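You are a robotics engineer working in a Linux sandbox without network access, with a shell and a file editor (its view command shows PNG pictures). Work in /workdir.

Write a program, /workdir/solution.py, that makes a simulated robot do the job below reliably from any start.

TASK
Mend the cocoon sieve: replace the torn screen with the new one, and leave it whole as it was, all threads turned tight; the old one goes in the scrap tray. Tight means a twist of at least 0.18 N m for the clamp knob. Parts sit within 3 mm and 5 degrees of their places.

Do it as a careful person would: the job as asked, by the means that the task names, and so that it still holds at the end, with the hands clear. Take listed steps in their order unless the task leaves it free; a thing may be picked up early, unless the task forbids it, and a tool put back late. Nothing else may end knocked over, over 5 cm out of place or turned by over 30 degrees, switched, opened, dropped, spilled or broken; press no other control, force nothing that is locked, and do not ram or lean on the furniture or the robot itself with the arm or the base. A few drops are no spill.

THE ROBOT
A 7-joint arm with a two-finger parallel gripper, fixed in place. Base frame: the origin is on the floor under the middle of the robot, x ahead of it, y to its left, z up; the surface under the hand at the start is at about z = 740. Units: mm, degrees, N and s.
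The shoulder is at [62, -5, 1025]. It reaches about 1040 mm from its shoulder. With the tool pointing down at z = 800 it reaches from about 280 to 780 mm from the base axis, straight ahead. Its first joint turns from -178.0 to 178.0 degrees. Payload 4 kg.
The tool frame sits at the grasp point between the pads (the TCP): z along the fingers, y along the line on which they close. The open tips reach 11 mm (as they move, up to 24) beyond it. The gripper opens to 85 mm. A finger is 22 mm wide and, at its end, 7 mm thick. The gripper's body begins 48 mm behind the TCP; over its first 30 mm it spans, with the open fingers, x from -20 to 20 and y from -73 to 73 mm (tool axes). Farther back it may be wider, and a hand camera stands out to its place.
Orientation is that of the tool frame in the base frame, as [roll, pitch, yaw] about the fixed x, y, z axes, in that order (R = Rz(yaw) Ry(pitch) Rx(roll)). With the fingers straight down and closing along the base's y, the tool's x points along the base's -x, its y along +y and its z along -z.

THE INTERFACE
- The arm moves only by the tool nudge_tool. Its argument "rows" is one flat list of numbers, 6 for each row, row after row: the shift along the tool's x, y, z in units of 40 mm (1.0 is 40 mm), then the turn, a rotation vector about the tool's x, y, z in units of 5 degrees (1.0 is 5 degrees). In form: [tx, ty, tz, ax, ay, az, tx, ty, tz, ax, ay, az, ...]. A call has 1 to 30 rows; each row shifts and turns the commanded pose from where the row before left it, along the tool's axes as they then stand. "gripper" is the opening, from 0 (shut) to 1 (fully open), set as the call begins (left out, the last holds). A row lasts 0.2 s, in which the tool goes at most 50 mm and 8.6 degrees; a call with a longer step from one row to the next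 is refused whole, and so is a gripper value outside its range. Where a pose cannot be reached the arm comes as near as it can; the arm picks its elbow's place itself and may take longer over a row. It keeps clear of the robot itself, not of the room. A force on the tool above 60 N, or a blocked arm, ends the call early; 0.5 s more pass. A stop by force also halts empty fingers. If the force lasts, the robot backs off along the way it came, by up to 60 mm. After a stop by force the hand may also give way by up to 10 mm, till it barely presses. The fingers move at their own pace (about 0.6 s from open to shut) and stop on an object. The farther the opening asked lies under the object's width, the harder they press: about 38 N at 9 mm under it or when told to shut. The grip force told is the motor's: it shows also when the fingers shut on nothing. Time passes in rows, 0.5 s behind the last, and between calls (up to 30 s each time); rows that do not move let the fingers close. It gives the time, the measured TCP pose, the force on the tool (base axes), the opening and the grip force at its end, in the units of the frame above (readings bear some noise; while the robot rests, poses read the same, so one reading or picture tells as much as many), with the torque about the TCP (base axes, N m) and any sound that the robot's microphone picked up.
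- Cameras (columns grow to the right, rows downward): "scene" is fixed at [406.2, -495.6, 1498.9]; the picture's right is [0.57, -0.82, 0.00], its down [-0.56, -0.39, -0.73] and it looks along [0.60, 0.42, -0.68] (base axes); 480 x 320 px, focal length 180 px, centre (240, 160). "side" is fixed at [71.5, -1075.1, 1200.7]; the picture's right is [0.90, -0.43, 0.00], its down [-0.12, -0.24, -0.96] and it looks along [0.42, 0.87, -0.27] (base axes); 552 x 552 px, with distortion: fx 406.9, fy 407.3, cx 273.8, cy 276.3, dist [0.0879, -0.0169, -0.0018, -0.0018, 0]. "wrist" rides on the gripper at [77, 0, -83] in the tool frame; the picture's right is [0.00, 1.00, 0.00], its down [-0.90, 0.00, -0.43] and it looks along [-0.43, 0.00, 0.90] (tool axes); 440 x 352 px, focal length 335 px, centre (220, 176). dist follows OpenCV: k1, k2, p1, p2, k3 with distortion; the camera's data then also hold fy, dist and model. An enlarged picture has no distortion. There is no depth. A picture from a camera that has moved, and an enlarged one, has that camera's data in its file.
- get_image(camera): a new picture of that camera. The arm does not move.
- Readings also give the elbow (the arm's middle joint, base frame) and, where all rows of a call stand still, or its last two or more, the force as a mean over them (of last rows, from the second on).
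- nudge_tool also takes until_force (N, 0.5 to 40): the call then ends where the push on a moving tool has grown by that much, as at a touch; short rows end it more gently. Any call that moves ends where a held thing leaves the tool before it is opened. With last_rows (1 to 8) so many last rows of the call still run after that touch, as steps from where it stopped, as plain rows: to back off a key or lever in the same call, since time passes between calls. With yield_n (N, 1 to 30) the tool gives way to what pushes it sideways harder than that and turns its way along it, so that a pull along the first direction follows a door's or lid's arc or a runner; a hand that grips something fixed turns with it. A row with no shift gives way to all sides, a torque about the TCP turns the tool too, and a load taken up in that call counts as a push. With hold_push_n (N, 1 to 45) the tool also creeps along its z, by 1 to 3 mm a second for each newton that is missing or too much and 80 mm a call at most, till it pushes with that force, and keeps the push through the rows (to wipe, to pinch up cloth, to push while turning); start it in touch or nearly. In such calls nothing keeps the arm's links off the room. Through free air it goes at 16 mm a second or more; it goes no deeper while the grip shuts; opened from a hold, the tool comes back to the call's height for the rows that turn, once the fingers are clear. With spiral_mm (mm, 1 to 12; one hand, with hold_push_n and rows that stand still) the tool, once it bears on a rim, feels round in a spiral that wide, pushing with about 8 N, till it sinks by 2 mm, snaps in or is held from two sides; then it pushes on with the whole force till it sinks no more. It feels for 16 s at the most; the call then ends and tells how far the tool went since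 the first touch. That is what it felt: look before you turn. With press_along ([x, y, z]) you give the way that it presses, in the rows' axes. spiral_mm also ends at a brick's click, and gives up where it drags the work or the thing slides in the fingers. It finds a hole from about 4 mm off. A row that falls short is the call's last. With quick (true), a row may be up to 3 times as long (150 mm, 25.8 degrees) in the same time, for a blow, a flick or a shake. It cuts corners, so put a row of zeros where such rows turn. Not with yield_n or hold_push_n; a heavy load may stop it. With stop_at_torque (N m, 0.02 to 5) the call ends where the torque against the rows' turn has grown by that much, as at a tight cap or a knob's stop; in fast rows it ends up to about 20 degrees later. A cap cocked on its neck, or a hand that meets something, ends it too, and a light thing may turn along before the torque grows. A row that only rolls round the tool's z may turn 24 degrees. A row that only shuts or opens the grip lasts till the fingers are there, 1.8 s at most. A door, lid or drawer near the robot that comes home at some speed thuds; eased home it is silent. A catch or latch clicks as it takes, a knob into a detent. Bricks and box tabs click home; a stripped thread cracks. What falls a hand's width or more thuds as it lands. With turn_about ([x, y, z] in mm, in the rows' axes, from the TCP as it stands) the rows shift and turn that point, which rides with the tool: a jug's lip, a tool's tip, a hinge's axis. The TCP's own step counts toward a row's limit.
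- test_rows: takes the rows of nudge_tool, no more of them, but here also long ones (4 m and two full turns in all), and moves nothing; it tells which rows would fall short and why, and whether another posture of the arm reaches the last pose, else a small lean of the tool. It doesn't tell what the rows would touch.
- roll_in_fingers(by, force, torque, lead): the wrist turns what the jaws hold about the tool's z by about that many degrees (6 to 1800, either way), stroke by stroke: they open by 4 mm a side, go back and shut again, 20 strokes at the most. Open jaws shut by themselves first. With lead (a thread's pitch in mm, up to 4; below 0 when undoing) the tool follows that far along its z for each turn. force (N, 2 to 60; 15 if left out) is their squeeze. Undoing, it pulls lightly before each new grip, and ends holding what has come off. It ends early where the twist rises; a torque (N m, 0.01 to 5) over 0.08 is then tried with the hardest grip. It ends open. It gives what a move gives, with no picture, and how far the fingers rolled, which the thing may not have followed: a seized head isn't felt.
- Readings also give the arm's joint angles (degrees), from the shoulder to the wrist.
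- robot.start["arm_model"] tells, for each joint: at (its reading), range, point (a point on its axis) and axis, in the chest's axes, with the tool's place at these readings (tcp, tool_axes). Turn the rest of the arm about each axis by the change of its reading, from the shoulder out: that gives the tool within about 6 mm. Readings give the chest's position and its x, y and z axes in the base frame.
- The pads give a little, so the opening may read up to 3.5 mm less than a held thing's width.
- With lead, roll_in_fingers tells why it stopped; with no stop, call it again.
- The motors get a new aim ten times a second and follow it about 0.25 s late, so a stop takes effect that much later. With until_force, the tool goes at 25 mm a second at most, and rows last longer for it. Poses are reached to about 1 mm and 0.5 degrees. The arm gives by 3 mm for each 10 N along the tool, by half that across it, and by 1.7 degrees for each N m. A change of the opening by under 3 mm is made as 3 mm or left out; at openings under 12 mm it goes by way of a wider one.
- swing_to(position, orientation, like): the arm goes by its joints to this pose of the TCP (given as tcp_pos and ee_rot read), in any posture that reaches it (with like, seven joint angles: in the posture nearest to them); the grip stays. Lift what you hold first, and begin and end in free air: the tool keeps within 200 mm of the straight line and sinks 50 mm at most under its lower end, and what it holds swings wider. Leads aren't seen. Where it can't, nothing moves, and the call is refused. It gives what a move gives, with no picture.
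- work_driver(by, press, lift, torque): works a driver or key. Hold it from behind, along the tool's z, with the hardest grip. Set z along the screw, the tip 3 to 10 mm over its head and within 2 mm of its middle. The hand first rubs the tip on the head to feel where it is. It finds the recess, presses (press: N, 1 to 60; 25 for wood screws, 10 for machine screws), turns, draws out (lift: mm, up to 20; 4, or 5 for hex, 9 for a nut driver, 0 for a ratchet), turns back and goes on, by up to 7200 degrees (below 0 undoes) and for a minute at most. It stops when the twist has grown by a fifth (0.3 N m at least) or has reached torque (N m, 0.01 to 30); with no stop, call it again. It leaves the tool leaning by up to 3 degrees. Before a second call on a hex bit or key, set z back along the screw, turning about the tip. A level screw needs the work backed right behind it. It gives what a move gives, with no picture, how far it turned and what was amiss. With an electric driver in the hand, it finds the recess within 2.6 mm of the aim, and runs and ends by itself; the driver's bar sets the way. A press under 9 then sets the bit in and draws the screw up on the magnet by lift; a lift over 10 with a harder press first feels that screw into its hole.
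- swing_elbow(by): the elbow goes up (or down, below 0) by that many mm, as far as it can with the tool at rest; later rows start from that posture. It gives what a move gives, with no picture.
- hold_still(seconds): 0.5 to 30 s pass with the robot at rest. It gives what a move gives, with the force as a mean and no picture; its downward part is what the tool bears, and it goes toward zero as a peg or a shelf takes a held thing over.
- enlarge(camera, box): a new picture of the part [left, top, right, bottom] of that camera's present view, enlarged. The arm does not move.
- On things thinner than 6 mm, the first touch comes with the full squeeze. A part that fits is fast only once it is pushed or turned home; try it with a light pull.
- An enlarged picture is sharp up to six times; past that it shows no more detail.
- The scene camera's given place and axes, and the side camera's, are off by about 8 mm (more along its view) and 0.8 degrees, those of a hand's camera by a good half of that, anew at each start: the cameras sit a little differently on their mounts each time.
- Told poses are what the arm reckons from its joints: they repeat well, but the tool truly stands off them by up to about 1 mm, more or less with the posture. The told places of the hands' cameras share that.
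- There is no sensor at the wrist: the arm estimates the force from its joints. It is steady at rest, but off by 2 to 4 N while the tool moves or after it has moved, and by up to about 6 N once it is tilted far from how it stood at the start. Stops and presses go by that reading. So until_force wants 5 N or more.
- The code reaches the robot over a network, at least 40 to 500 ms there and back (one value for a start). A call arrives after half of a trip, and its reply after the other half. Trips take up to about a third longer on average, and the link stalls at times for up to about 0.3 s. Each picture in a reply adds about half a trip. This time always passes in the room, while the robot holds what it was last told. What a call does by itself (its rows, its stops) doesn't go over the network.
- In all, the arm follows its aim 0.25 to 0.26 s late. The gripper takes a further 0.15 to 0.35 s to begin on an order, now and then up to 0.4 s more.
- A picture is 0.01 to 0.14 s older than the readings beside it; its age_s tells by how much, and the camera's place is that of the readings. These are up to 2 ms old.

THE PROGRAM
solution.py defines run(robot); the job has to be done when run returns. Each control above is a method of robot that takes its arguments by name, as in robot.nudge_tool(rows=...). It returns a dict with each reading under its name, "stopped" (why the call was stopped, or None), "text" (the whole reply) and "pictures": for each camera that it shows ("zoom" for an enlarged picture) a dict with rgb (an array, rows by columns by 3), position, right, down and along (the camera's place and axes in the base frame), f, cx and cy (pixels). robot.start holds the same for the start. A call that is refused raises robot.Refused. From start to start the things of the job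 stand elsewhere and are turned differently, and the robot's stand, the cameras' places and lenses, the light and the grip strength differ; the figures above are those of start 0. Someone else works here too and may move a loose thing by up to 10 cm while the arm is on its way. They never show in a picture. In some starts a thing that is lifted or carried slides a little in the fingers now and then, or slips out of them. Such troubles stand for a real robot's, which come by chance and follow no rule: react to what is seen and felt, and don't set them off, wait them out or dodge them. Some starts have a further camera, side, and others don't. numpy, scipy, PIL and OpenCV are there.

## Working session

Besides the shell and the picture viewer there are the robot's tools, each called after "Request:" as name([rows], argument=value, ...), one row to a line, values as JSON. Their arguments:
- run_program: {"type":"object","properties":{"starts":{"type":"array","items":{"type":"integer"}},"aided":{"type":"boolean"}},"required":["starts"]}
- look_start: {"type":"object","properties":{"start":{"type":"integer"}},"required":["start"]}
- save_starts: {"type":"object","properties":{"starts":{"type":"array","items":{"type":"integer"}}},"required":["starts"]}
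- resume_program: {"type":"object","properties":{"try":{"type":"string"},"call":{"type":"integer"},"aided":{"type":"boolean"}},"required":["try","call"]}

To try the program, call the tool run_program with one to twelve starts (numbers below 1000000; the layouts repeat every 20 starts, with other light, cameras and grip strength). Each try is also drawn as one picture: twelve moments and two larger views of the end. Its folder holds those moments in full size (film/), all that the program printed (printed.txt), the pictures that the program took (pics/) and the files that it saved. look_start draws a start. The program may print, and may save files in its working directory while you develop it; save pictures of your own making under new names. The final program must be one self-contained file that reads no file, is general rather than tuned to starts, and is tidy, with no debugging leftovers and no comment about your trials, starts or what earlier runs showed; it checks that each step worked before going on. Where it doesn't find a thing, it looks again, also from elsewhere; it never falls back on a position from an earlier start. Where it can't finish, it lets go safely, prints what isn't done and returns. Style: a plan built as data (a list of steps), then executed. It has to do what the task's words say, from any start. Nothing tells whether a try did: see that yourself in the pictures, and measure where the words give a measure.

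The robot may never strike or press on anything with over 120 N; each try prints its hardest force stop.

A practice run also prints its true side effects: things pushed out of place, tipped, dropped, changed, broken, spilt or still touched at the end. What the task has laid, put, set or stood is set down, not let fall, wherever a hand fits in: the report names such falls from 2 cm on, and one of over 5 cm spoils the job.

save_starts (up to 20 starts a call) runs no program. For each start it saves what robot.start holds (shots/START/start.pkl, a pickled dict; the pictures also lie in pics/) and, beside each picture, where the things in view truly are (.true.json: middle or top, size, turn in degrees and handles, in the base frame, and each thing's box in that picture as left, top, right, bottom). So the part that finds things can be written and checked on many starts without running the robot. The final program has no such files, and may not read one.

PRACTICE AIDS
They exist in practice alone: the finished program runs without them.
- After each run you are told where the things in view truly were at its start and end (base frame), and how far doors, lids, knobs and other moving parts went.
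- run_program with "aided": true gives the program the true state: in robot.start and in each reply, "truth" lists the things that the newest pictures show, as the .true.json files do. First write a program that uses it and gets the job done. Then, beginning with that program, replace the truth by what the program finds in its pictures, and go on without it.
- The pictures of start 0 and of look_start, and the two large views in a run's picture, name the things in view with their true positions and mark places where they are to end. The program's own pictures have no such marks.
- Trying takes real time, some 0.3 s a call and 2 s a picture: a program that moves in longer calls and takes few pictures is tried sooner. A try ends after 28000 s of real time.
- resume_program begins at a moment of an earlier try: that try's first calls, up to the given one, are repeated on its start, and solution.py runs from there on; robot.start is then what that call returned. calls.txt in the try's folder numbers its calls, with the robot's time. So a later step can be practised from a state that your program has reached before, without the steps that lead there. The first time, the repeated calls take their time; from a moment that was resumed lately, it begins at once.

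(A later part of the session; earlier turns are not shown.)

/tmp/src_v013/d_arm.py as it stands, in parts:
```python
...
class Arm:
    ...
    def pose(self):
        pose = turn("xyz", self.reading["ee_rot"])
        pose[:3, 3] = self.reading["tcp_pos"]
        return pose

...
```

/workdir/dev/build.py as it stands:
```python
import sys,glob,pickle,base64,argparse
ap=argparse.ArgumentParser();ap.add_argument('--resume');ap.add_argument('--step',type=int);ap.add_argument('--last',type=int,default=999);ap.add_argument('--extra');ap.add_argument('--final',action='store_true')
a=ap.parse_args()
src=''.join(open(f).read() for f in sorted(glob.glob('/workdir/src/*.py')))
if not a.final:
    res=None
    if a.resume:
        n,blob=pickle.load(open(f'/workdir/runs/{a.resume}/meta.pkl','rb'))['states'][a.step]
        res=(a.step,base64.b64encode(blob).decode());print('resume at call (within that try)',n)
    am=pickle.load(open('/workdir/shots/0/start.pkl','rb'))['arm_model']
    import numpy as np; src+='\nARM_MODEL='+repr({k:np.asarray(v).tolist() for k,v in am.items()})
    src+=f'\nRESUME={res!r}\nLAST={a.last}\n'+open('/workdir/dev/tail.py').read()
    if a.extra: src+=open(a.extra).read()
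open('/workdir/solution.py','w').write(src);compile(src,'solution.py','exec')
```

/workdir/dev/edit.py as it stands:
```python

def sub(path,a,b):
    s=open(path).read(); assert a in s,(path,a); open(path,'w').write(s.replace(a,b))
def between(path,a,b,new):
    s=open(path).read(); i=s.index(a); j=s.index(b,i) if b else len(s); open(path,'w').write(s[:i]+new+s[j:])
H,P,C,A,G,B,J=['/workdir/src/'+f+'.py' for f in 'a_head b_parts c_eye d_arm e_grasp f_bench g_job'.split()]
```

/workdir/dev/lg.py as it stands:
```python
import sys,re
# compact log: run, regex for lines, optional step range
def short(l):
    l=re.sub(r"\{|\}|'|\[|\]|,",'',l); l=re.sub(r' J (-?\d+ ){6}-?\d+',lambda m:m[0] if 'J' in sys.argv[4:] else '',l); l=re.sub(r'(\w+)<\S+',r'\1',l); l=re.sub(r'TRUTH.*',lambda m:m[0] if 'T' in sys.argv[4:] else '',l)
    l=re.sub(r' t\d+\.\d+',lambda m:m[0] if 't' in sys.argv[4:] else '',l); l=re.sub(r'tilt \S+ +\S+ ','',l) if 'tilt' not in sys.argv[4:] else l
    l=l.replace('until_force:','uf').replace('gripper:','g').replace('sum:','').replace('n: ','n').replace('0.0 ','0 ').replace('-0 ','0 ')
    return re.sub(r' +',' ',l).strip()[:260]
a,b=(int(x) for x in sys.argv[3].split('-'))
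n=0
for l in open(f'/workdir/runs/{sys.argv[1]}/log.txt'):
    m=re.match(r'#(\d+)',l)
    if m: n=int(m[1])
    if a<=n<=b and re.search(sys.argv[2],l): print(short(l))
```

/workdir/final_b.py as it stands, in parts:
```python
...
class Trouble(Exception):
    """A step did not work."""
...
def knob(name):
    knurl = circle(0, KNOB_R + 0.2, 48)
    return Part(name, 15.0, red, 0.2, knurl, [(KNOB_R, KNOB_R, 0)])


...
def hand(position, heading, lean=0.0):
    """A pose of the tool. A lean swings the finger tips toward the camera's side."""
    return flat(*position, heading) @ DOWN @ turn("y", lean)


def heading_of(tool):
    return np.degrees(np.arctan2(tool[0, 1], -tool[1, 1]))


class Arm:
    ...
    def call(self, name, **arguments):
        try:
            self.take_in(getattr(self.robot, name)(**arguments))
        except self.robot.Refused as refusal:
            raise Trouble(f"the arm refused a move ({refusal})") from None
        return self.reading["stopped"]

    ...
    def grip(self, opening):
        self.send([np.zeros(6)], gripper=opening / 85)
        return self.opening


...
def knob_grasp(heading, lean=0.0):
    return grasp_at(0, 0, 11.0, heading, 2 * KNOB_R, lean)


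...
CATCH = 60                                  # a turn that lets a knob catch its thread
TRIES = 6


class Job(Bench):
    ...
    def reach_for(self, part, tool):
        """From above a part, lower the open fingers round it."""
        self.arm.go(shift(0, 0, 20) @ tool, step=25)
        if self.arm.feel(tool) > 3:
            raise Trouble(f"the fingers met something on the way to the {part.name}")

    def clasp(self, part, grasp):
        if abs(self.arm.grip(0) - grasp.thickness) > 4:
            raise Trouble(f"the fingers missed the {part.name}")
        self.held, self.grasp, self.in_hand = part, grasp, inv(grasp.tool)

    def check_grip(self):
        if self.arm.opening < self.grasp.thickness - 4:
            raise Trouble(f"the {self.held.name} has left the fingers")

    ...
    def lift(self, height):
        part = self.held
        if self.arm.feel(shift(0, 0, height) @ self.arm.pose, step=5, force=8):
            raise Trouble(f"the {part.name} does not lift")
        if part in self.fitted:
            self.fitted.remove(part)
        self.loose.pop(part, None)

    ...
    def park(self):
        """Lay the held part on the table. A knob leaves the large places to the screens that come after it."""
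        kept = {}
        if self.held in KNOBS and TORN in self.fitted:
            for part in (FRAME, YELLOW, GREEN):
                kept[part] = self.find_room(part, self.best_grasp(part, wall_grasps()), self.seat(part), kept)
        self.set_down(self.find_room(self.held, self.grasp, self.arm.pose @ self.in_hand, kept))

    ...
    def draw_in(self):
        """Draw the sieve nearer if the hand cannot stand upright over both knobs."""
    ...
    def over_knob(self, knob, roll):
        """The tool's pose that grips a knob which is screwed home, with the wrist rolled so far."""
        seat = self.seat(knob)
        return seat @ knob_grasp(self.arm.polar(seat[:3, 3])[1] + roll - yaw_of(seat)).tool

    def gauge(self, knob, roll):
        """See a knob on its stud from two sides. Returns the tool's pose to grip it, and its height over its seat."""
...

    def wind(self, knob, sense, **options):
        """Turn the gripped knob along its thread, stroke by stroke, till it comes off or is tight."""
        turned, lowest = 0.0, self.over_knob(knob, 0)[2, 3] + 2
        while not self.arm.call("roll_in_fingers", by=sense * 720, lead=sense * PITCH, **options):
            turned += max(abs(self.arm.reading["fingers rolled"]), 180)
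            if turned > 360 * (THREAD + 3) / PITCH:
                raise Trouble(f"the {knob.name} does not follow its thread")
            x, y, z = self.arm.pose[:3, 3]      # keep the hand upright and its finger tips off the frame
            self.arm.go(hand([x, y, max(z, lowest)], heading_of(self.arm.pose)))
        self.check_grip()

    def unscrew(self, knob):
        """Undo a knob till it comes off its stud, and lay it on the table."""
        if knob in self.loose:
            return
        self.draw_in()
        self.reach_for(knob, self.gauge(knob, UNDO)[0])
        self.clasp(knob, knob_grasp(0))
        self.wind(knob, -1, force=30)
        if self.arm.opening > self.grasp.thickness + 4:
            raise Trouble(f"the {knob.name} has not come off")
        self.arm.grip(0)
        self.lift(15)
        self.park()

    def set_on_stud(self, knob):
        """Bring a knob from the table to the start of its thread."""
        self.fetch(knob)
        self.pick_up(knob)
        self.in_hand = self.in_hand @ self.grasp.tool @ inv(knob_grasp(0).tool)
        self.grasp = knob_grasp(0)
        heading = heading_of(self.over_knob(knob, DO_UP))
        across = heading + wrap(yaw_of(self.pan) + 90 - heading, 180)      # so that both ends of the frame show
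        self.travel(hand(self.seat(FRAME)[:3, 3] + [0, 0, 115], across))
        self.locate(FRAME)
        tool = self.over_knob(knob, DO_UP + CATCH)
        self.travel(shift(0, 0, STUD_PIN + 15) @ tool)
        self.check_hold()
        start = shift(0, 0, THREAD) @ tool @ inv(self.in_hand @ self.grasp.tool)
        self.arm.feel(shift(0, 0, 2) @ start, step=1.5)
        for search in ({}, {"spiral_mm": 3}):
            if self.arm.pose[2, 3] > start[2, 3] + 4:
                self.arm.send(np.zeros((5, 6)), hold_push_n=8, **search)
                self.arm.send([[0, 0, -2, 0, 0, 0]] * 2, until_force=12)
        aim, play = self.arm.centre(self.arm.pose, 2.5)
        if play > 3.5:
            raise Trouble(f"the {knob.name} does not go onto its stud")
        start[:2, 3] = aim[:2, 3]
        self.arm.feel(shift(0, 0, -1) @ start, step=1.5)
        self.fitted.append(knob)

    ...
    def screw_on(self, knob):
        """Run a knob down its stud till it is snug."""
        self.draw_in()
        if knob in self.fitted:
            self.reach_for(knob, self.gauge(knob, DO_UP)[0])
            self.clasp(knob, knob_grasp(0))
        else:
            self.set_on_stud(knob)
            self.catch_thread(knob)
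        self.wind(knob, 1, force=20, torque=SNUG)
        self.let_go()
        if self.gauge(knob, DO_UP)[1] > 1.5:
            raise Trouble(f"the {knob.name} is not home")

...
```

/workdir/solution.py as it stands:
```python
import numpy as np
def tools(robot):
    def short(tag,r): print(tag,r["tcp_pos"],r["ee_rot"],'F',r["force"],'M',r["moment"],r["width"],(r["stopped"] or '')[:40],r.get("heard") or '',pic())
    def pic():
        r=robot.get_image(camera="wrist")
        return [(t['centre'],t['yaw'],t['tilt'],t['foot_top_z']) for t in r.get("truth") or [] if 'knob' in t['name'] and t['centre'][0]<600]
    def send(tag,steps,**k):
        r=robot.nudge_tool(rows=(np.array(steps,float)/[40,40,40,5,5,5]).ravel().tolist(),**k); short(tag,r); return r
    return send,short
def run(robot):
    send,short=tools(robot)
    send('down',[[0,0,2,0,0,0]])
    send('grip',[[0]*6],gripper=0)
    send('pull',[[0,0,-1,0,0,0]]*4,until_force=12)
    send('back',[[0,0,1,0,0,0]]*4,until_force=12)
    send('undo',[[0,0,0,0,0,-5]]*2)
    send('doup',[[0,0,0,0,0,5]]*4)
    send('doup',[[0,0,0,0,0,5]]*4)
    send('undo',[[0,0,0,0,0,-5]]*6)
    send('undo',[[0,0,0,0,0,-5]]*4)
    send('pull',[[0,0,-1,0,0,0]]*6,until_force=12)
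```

```bash
cd /workdir && python3 - <<'E'
exec(open('dev/edit.py').read())
between(J,'    def wind(self','    def set_on_stud','''    def wind(self, knob, sense, **options):
        """Give the knob between the fingers two turns along its thread. Returns why that ended early, if it did."""
        stopped = self.arm.call("roll_in_fingers", by=sense * 720, lead=sense * PITCH, **options)
        self.check_grip()
        if not stopped:     # keep the hand upright, with its finger tips on the knob and off the frame
            x, y, z = self.arm.pose[:3, 3]
            seated = self.over_knob(knob, 0)[2, 3]
            self.arm.go(hand([x, y, np.clip(z, seated + 2, seated + THREAD + 1)], heading_of(self.arm.pose)))
        return stopped

    def comes_off(self, knob):
        """Undo a knob some way. Returns whether it is then held free of its thread."""
        self.wind(knob, -1, force=30)
        if self.arm.opening < self.grasp.thickness + 4:     # the strokes end shut when they feel it come off
            return True
        if self.arm.pose[2, 3] < self.over_knob(knob, 0)[2, 3] + THREAD - 1:
            return False
        self.clasp(knob, knob_grasp(0))                     # they can miss that, so try it with a light pull
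        return self.arm.tug(3) > 2

    def unscrew(self, knob):
        """Undo a knob till it comes off its stud, and lay it on the table."""
        if knob in self.loose:
            return
        self.draw_in()
        self.reach_for(knob, self.gauge(knob, UNDO)[0])
        self.clasp(knob, knob_grasp(0))
        if not any(self.comes_off(knob) for _ in range(WINDS)):
            raise Trouble(f"the {knob.name} has not come off")
        self.arm.grip(0)
        self.lift(15)
        self.park()

''')
sub(J,'''        self.wind(knob, 1, force=20, torque=SNUG)
''','''        if not any(self.wind(knob, 1, force=20, torque=SNUG) for _ in range(WINDS)):
            raise Trouble(f"the {knob.name} does not follow its thread")
''')
sub(J,'''TRIES = 6
''','''WINDS = 6                                   # runs of strokes, of two turns each, that a knob is given at the most
TRIES = 6
''')
E
python3 dev/build.py
```

```text
(no output)
```

Request:
run_program(starts=[127,287,280,291,293,296,284,298], aided=true)

```text
start 127: the program ran to its end; ended at 1520 s after 393 calls; force stops 0; side effects: none; picture: runs/070_start127/film.png
truly, at the start (base frame, mm): sieve pan middle [563.0, 51.0, 809.0], turned -171.0 degrees; new screen middle [814.0, -463.0, 751.0], turned -97.0 degrees; green screen middle [563.0, 51.0, 817.0], turned -171.0 degrees; yellow screen middle [563.0, 51.0, 839.0], turned -171.0 degrees; clamp frame middle [563.0, 51.0, 858.0], turned -171.0 degrees; clamp knob middle [655.0, 66.0, 873.0], turned -171.0 degrees; clamp knob middle [471.0, 36.0, 873.0], turned -171.0 degrees; torn screen middle [563.0, 51.0, 795.0], turned -171.0 degrees; scrap tray top [800.0, 102.0, 744.0], turned -86.0 degrees
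truly, at the end (base frame, mm): sieve pan middle [563.0, 52.0, 809.0], turned -171.0 degrees; new screen middle [563.0, 52.0, 795.0], turned -171.0 degrees; green screen middle [563.0, 51.0, 817.0], turned -171.0 degrees; yellow screen middle [562.0, 51.0, 839.0], turned -171.0 degrees; clamp frame middle [563.0, 51.0, 858.0], turned -171.0 degrees; clamp knob middle [655.0, 66.0, 873.0], turned -17.0 degrees; clamp knob middle [471.0, 37.0, 873.0], turned -53.0 degrees; torn screen middle [799.0, 101.0, 755.0], turned -86.0 degrees; scrap tray top [800.0, 102.0, 744.0], turned -86.0 degrees; scrap tray middle [800.0, 102.0, 757.0], turned -86.0 degrees
DONE

start 287: the program ran to its end; ended at 1696 s after 474 calls; force stops 0; side effects: none; picture: runs/070_start287/film.png
truly, at the start (base frame, mm): sieve pan middle [563.0, 51.0, 809.0], turned -171.0 degrees; new screen middle [814.0, -463.0, 751.0], turned -97.0 degrees; green screen middle [563.0, 51.0, 817.0], turned -171.0 degrees; yellow screen middle [563.0, 51.0, 839.0], turned -171.0 degrees; clamp frame middle [563.0, 51.0, 858.0], turned -171.0 degrees; clamp knob middle [655.0, 66.0, 873.0], turned -171.0 degrees; clamp knob middle [471.0, 37.0, 873.0], turned -171.0 degrees; torn screen middle [563.0, 51.0, 795.0], turned -171.0 degrees; scrap tray top [800.0, 102.0, 744.0], turned -86.0 degrees
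truly, at the end (base frame, mm): sieve pan middle [563.0, 51.0, 809.0], turned -172.0 degrees; new screen middle [564.0, 51.0, 795.0], turned -172.0 degrees; green screen middle [564.0, 50.0, 817.0], turned -172.0 degrees; yellow screen middle [563.0, 51.0, 839.0], turned -172.0 degrees; clamp frame middle [562.0, 52.0, 858.0], turned -172.0 degrees; clamp knob middle [655.0, 65.0, 873.0], turned -32.0 degrees; clamp knob middle [471.0, 37.0, 873.0], turned -28.0 degrees; torn screen middle [800.0, 100.0, 755.0], turned -86.0 degrees; scrap tray top [800.0, 102.0, 744.0], turned -86.0 degrees; scrap tray middle [800.0, 102.0, 757.0], turned -86.0 degrees
Trouble: the new screen has slid in the fingers.
Trouble: the new screen has slid in the fingers.
DONE

start 280: the program ran to its end; ended at 1568 s after 426 calls; force stops 0; side effects: none; picture: runs/070_start280/film.png
truly, at the start (base frame, mm): sieve pan middle [373.0, 46.0, 809.0], turned -151.0 degrees; new screen middle [642.0, -361.0, 751.0], turned -86.0 degrees; green screen middle [373.0, 46.0, 817.0], turned -151.0 degrees; yellow screen middle [373.0, 46.0, 839.0], turned -151.0 degrees; clamp frame middle [373.0, 46.0, 858.0], turned -151.0 degrees; clamp knob middle [454.0, 92.0, 873.0], turned -151.0 degrees; clamp knob middle [292.0, 1.0, 873.0], turned -151.0 degrees; torn screen middle [373.0, 46.0, 795.0], turned -151.0 degrees; scrap tray top [626.0, 6.0, 744.0], turned -99.0 degrees; scrap tray middle [626.0, 6.0, 757.0], turned -99.0 degrees
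truly, at the end (base frame, mm): sieve pan middle [372.0, 46.0, 809.0], turned -150.0 degrees; new screen middle [372.0, 46.0, 795.0], turned -151.0 degrees; green screen middle [372.0, 46.0, 817.0], turned -150.0 degrees; yellow screen middle [372.0, 46.0, 839.0], turned -150.0 degrees; clamp frame middle [372.0, 46.0, 858.0], turned -151.0 degrees; clamp knob middle [453.0, 92.0, 873.0], turned 152.0 degrees; clamp knob middle [291.0, 0.0, 873.0], turned 137.0 degrees; torn screen middle [625.0, 6.0, 755.0], turned -99.0 degrees; scrap tray top [626.0, 6.0, 744.0], turned -99.0 degrees; scrap tray middle [626.0, 6.0, 757.0], turned -99.0 degrees
DONE

start 291: the program ran to its end; ended at 1679 s after 462 calls; force stops 0; side effects: none; picture: runs/070_start291/film.png
truly, at the start (base frame, mm): sieve pan middle [690.0, -298.0, 809.0], turned 177.0 degrees; new screen middle [846.0, -588.0, 751.0], turned -98.0 degrees; green screen middle [690.0, -298.0, 817.0], turned 177.0 degrees; yellow screen middle [690.0, -298.0, 839.0], turned 177.0 degrees; clamp frame middle [690.0, -298.0, 858.0], turned 177.0 degrees; clamp knob middle [783.0, -303.0, 873.0], turned 177.0 degrees; clamp knob middle [597.0, -292.0, 873.0], turned 177.0 degrees; torn screen middle [690.0, -298.0, 795.0], turned 177.0 degrees; scrap tray top [740.0, -1.0, 744.0], turned -111.0 degrees
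truly, at the end (base frame, mm): sieve pan middle [690.0, -297.0, 809.0], turned 177.0 degrees; new screen middle [690.0, -297.0, 795.0], turned 177.0 degrees; green screen middle [690.0, -297.0, 817.0], turned 177.0 degrees; yellow screen middle [690.0, -297.0, 839.0], turned 177.0 degrees; clamp frame middle [689.0, -297.0, 858.0], turned 177.0 degrees; clamp knob middle [782.0, -302.0, 873.0], turned -74.0 degrees; clamp knob middle [597.0, -292.0, 873.0], turned -46.0 degrees; torn screen middle [741.0, -2.0, 755.0], turned -110.0 degrees; scrap tray top [740.0, -1.0, 744.0], turned -111.0 degrees; scrap tray middle [740.0, -1.0, 757.0], turned -111.0 degrees
DONE

start 293: the program ran to its end; ended at 658 s after 109 calls; force stops 0; side effects: none; picture: runs/070_start293/film.png
truly, at the start (base frame, mm): sieve pan middle [339.0, 55.0, 809.0], turned -139.0 degrees; new screen middle [699.0, -376.0, 751.0], turned -93.0 degrees; green screen middle [339.0, 55.0, 817.0], turned -139.0 degrees; yellow screen middle [339.0, 55.0, 839.0], turned -139.0 degrees; clamp frame middle [339.0, 55.0, 858.0], turned -139.0 degrees; clamp knob middle [410.0, 116.0, 873.0], turned -139.0 degrees; clamp knob middle [269.0, -5.0, 873.0], turned -139.0 degrees; torn screen middle [339.0, 55.0, 795.0], turned -139.0 degrees; scrap tray top [614.0, -7.0, 744.0], turned -82.0 degrees; scrap tray middle [614.0, -7.0, 757.0], turned -82.0 degrees
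truly, at the end (base frame, mm): sieve pan middle [339.0, 56.0, 809.0], turned -140.0 degrees; new screen middle [699.0, -376.0, 751.0], turned -93.0 degrees; green screen middle [339.0, 56.0, 817.0], turned -140.0 degrees; yellow screen middle [339.0, 56.0, 839.0], turned -140.0 degrees; clamp frame middle [339.0, 56.0, 858.0], turned -140.0 degrees; clamp knob middle [474.0, 13.0, 747.0], turned 68.0 degrees; clamp knob middle [250.0, -216.0, 747.0], turned 154.0 degrees; torn screen middle [339.0, 56.0, 795.0], turned -140.0 degrees; scrap tray top [614.0, -7.0, 744.0], turned -82.0 degrees
Trouble: the arm fell short of its goal.
Trouble: the arm fell short of its goal.
Trouble: the arm fell short of its goal.
Trouble: the arm fell short of its goal.
Trouble: the arm fell short of its goal.
Trouble: the arm fell short of its goal.
FAILED Trouble('gave up at step 6')

start 296: the program ran to its end; ended at 1624 s after 448 calls; force stops 0; side effects: none; picture: runs/070_start296/film.png
truly, at the start (base frame, mm): sieve pan middle [664.0, -136.0, 809.0], turned 166.0 degrees; new screen middle [757.0, -390.0, 751.0], turned -83.0 degrees; green screen middle [664.0, -136.0, 817.0], turned 166.0 degrees; yellow screen middle [664.0, -136.0, 839.0], turned 166.0 degrees; clamp frame middle [664.0, -136.0, 858.0], turned 166.0 degrees; clamp knob middle [754.0, -158.0, 873.0], turned 166.0 degrees; clamp knob middle [574.0, -114.0, 873.0], turned 166.0 degrees; torn screen middle [664.0, -136.0, 795.0], turned 166.0 degrees; scrap tray top [712.0, 170.0, 744.0], turned -103.0 degrees
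truly, at the end (base frame, mm): sieve pan middle [666.0, -135.0, 809.0], turned 165.0 degrees; new screen middle [666.0, -135.0, 795.0], turned 165.0 degrees; green screen middle [666.0, -136.0, 817.0], turned 165.0 degrees; yellow screen middle [666.0, -136.0, 839.0], turned 165.0 degrees; clamp frame middle [665.0, -135.0, 858.0], turned 165.0 degrees; clamp knob middle [756.0, -159.0, 873.0], turned -63.0 degrees; clamp knob middle [575.0, -112.0, 873.0], turned -66.0 degrees; torn screen middle [712.0, 169.0, 755.0], turned -103.0 degrees; scrap tray top [712.0, 170.0, 744.0], turned -103.0 degrees; scrap tray middle [712.0, 170.0, 757.0], turned -103.0 degrees
Trouble: the fingers missed the green screen.
DONE

start 284: the program ran to its end; ended at 1808 s after 451 calls; force stops 0; side effects: none; picture: runs/070_start284/film.png
truly, at the start (base frame, mm): sieve pan middle [552.0, 131.0, 809.0], turned 170.0 degrees; new screen middle [739.0, -338.0, 751.0], turned -103.0 degrees; green screen middle [552.0, 131.0, 817.0], turned 170.0 degrees; yellow screen middle [552.0, 131.0, 839.0], turned 170.0 degrees; clamp frame middle [552.0, 131.0, 858.0], turned 170.0 degrees; clamp knob middle [644.0, 116.0, 873.0], turned 170.0 degrees; clamp knob middle [461.0, 147.0, 873.0], turned 170.0 degrees; torn screen middle [552.0, 131.0, 795.0], turned 170.0 degrees; scrap tray top [782.0, 130.0, 744.0], turned -90.0 degrees
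truly, at the end (base frame, mm): sieve pan middle [552.0, 130.0, 809.0], turned 170.0 degrees; new screen middle [551.0, 130.0, 795.0], turned 170.0 degrees; green screen middle [553.0, 130.0, 817.0], turned 170.0 degrees; yellow screen middle [552.0, 130.0, 839.0], turned 170.0 degrees; clamp frame middle [551.0, 132.0, 858.0], turned 170.0 degrees; clamp knob middle [644.0, 114.0, 873.0], turned -81.0 degrees; clamp knob middle [460.0, 147.0, 873.0], turned 125.0 degrees; torn screen middle [783.0, 130.0, 755.0], turned -90.0 degrees; scrap tray top [782.0, 130.0, 744.0], turned -90.0 degrees; scrap tray middle [782.0, 130.0, 757.0], turned -90.0 degrees
Trouble: the fingers missed the new screen.
DONE

start 298: the program ran to its end; ended at 1741 s after 448 calls; force stops 0; side effects: none; picture: runs/070_start298/film.png
truly, at the start (base frame, mm): sieve pan middle [386.0, -256.0, 809.0], turned -128.0 degrees; new screen middle [718.0, -476.0, 751.0], turned -83.0 degrees; green screen middle [386.0, -256.0, 817.0], turned -128.0 degrees; yellow screen middle [386.0, -256.0, 839.0], turned -128.0 degrees; clamp frame middle [386.0, -256.0, 858.0], turned -128.0 degrees; clamp knob middle [443.0, -182.0, 873.0], turned -128.0 degrees; clamp knob middle [329.0, -330.0, 873.0], turned -128.0 degrees; torn screen middle [386.0, -256.0, 795.0], turned -128.0 degrees; scrap tray top [686.0, 3.0, 744.0], turned -106.0 degrees; scrap tray middle [686.0, 3.0, 757.0], turned -106.0 degrees
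truly, at the end (base frame, mm): sieve pan middle [385.0, -256.0, 809.0], turned -128.0 degrees; new screen middle [386.0, -257.0, 795.0], turned -128.0 degrees; green screen middle [385.0, -256.0, 817.0], turned -129.0 degrees; yellow screen middle [386.0, -256.0, 839.0], turned -129.0 degrees; clamp frame middle [385.0, -257.0, 858.0], turned -129.0 degrees; clamp knob middle [443.0, -183.0, 873.0], turned -147.0 degrees; clamp knob middle [328.0, -329.0, 873.0], turned -12.0 degrees; torn screen middle [686.0, 3.0, 755.0], turned -105.0 degrees; scrap tray top [686.0, 3.0, 744.0], turned -106.0 degrees; scrap tray middle [686.0, 3.0, 757.0], turned -106.0 degrees
Trouble: the yellow screen sticks on the studs.
DONE
```

```bash
cd /workdir && ls && ls src dev && wc -l src/*.py && python3 dev/lg.py 070_start293 '.' 80-112 J
```

```text
dev
final_a.py
final_b.py
m_scene0.png
m_scene1.png
m_side0.png
m_side1.png
mont.py
pics
runs
shots
solution.py
src
src_036
src_041
src_042
src_049
src_050
src_051
src_065
start0
summ.py
v.png
dev:
base.py
build.py
cov.py
e_job_old.txt
edit.py
geo1.py
holds.pkl
jam.py
lg.py
met.py
mock.py
offs.py
pics.py
sh.py
show.py
st.py
t1.py
t10.py
t12.py
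t13.py
t14.py
t15.py
t16.py
t2.py
t20.py
t21.py
t22.py
t23.py
t24.py
t25.py
t26.py
t3.py
t4.py
t5.py
t6.py
t7.py
t8.py
t9.py
tail.py
tail_survey.py
tr.py
x1.py
x10.py
x2.py
x3.py
x4.py
x5.py
x6.py
x7.py
x8.py
x9.py
xs.py

src:
a_head.py
b_parts.py
c_eye.py
d_arm.py
e_grasp.py
f_bench.py
g_job.py
   69 src/a_head.py
  103 src/b_parts.py
  217 src/c_eye.py
  181 src/d_arm.py
   70 src/e_grasp.py
  272 src/f_bench.py
  433 src/g_job.py
 1345 total
#80 clasp g 0 n1 0 0 0 0 0 0 268.9 -5.2 900 -179.8 0.1 118.0 F 0.1 -0.7 0.5 M 0.06 -0.09 0.25 w 27.2 J -115 -5 -105 137 -7 42 133
#81 comes_off uf 8 n3 0 0 -3.0 0 0 0 268.4 -4.8 900 -179.8 0 118.0 F -0.5 -1.0 -0.5 M 0.19 -0.05 0.23 w 27.2 J -115 -5 -105 137 -7 42 133 STOP stopped in row 3: the force on the tool changed by as much as was asked; the commanded pose now lies on the rows line
#82 comes_off uf 8 n3 0 0 3.0 0 0 0 268.4 -4.8 900 -179.8 0 118.0 F -0.4 -1.0 -0.3 M 0.21 -0.07 0.24 w 27.2 J -114 -5 -105 137 -7 42 133 STOP stopped in row 3: the force on the tool changed by as much as was asked; the commanded pose now lies on the rows line 
tug rise 0.00
#83 wind roll_in_fingers by: -720 lead: -1.0 force: 30 268.2 -4.7 904.9 -179.8 -0.2 138.1 F 2.3 -1.2 0.4 M 0.11 0.2 0.05 w 27.2 J -116 -2 -108 136 -4 43 149 STOP it has come off its thread and is still held fingers rolled: -200 strokes: 2 stopped: it has come 
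#84 unscrew g 0 n1 0 0 0 0 0 0 268.2 -4.8 904.8 -179.8 -0.2 138.1 F 2.3 -1.2 0.5 M 0.11 0.21 0.05 w 27.2 J -116 -3 -108 136 -4 43 149
#85 lift uf 8 n3 0.1 -0.1 -15.0 0 0 0 268.1 -4.7 920 -179.8 -0.2 138.1 F 2.1 0 0.2 M 0.01 0.24 -0.05 w 27.2 J -113 3 -109 134 4 47 139
#86 travel n30 -45.3 105.4 -25.5 -0.6 0.3 230.3 262.5 -184.1 945.4 180 -0.1 -92.3 F 1.4 -0.9 0.2 M 0.08 0.14 0.2 w 27.2 J -154 -21 -90 123 -24 60 -16
#87 travel n9 35.2 5.8 132.9 -0.1 0 39.7 246.7 -215.9 855.2 -179.9 -0.2 -131.9 F 1.0 -1.2 0.3 M 0.05 0.02 0.13 w 27.2 J -175 -48 -89 130 -55 65 -14 out of reach approached as far as the arm canrow 8 (row 8: joint 1 at its end (1 is at the shoulder); short by 1
!!!! TROUBLE the arm fell short of its goal
#88 free_hand g 0 n1 0 0 0 0 0 0 246.9 -215.8 855.4 -179.9 -0.2 -131.8 F 1.2 -1.2 0.2 M 0.05 0.03 0.13 w 27.2 J -175 -48 -89 130 -55 65 -14
#89 free_hand uf 20 n18 0.3 -0.2 -89.7 0 0 0 246.6 -216.2 945.4 -179.9 -0.2 -131.8 F 0.1 -0.3 -0.9 M -0.05 -0.07 -0.04 w 27.2 J -166 -42 -76 121 -42 76 -24
#90 travel n4 -0.1 0.7 133.1 -0.1 -0.2 0 248.0 -216.5 853.6 -179.8 -0.2 -131.7 F 1.0 -1.6 0.6 M 0.12 0.22 0.12 w 27.2 J -175 -48 -89 130 -56 65 -14 out of reach approached as far as the arm canrow 3 (row 3: joint 1 at its end (1 is at the shoulder); short by 9
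!!!! TROUBLE the arm fell short of its goal
#91 free_hand g 0 n1 0 0 0 0 0 0 247.9 -216.5 853.9 -179.8 -0.1 -131.8 F 1.4 -0.9 0.4 M 0.02 0.26 0.15 w 27.2 J -175 -48 -89 130 -56 65 -14
#92 free_hand uf 20 n19 0.2 -0.3 -91.2 0 0 0 247.4 -215.7 945.8 -179.7 0 -131.8 F 1.7 -1.5 -0.6 M 0.21 0.13 -0.04 w 27.2 J -166 -42 -75 121 -42 76 -24
#93 travel n4 1.2 1.3 133.5 -0.3 0 0 247.0 -217.2 854.2 -179.7 -0.4 -131.4 F 1.9 -2.2 -0.4 M 0.19 0.24 0.24 w 27.2 J -175 -49 -89 130 -56 65 -13 out of reach approached as far as the arm canrow 3 (row 3: joint 1 at its end (1 is at the shoulder); short by 9.0 
!!!! TROUBLE the arm fell short of its goal
#94 free_hand g 0 n1 0 0 0 0 0 0 247.0 -217.0 854.3 -179.7 -0.4 -131.3 F 2.0 -2.4 -0.5 M 0.2 0.24 0.24 w 27.2 J -175 -49 -89 130 -56 65 -13
#95 free_hand uf 20 n19 0.6 -0.5 -90.8 0 0 0 247.5 -216.8 944.9 -179.7 -0.5 -131.3 F 0.5 -1.8 -0.8 M 0.12 0.22 -0.04 w 27.2 J -166 -42 -75 121 -42 76 -23
#96 travel n4 -0.4 2.1 132.6 -0.3 -0.5 0 248.1 -216.4 855.9 -179.6 -0.1 -131.3 F 1.2 -1.3 0.4 M 0.06 0.17 0.08 w 27.2 J -175 -48 -89 130 -55 65 -14 out of reach approached as far as the arm canrow 3 (row 3: joint 1 at its end (1 is at the shoulder); short by 1
!!!! TROUBLE the arm fell short of its goal
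#97 free_hand g 0 n1 0 0 0 0 0 0 248.0 -216.7 855.5 -179.6 -0.1 -131.3 F 1.6 -1.7 0 M 0.11 0.24 0.13 w 27.2 J -175 -48 -89 130 -55 65 -13
#98 free_hand uf 20 n18 0.2 -0.6 -89.6 0 0 0 247.4 -216.6 945.5 -179.6 -0.2 -131.2 F 1.5 -1.6 -0.5 M 0.13 0.05 0.1 w 27.2 J -166 -42 -75 121 -42 76 -23
#99 travel n4 0.1 2.0 133.2 -0.4 -0.2 0 247.5 -216.2 855.4 -179.6 -0.1 -131.3 F 0.9 -0.4 -0.2 M 0.03 0.07 0.22 w 27.2 J -175 -49 -88 130 -56 66 -13 out of reach approached as far as the arm canrow 3 (row 3: joint 1 at its end (1 is at the shoulder); short by 1
!!!! TROUBLE the arm fell short of its goal
#100 free_hand g 0 n1 0 0 0 0 0 0 247.6 -216.1 855.5 -179.6 -0.1 -131.3 F 1.0 -0.3 0 M 0.03 0.08 0.22 w 27.2 J -175 -49 -88 130 -56 66 -13
#101 free_hand uf 20 n18 0.2 -0.6 -89.6 0 0 0 247.0 -216.0 944.6 -179.7 -0.1 -131.2 F 1.4 -0.3 -1.4 M 0.12 0.18 0.05 w 26.9 J -167 -42 -75 121 -42 76 -23
#102 travel n4 0.5 1.2 132.3 -0.3 -0.1 0 247.7 -216.8 856.0 -179.7 0 -131.3 F 2.2 -1.9 -0.3 M 0.17 0.16 0.25 w 26.9 J -175 -48 -88 130 -55 66 -13 out of reach approached as far as the arm canrow 3 (row 3: joint 1 at its end (1 is at the shoulder); short by 10 
!!!! TROUBLE the arm fell short of its goal
#103 free_hand g 0 n1 0 0 0 0 0 0 247.8 -216.6 856.1 -179.7 0 -131.2 F 2.2 -1.9 -0.4 M 0.16 0.16 0.25 w 26.9 J -175 -48 -88 130 -55 66 -13
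#104 free_hand uf 20 n18 0 -0.5 -89.0 0 0 0 247.5 -216.2 944.3 -179.8 0 -131.2 F 1.3 -0.9 -1.1 M 0.14 0.08 0.12 w 26.9 J -167 -43 -75 121 -42 77 -22
#105 travel n4 0.8 1.5 132.0 -0.2 0 0 247.8 -217.1 854.9 -179.6 -0.4 -130.7 F 0.7 -0.4 0.3 M -0.12 0.11 0.17 w 26.9 J -175 -49 -88 130 -56 65 -12 out of reach approached as far as the arm canrow 3 (row 3: joint 1 at its end (1 is at the shoulder); short by 9.0
!!!! TROUBLE the arm fell short of its goal
#106 give_up uf 6.0 n23 -0.8 0.8 114.8 0 0 0 250.1 -217.1 850 -179.2 -0.4 -130.7 F 2.8 -0.8 2.0 M 0.03 0.33 0.21 w 26.9 J -175 -50 -88 130 -58 66 -11 out of reach approached as far as the arm canrow 2 (row 2: joint 1 at its end (1 is at the shoulder); short by
#107 let_go g 44 n1 0 0 0 0 0 0 250.1 -217.1 850.1 -179.2 -0.4 -130.7 F 2.9 -0.8 2.2 M 0.02 0.34 0.21 w 44.2 J -175 -50 -88 130 -58 66 -11 heard: thud
#108 let_go n2 0.2 -0.4 -30 0 0 0 250.5 -217.7 880.4 -179.2 -0.4 -130.7 F 0.8 -1.1 -0.7 M 0.06 0 0.15 w 44.2 J -172 -48 -83 128 -52 69 -15
#109 stand_clear n4 1.0 -2.0 -144.7 0 0 0 250 -217.4 1025.2 -179.1 -0.5 -130.7 F 1.9 -0.6 0.7 M -0.05 0.19 0.11 w 44.2 J -162 -40 -65 111 -36 88 -27
!!!! TROUBLE gave up at step 6
Traceback (most recent call last):
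File "solution.py" line 1452 in run
if not job.attempt(step *args): job.give_up(); raise Trouble(gave up at step %d % i)
^^^^^^^^^^^^^^^^^^^^^^^^^^^^^^^^^^^^^^^
<run_path>.Trouble: gave up at step 6
```

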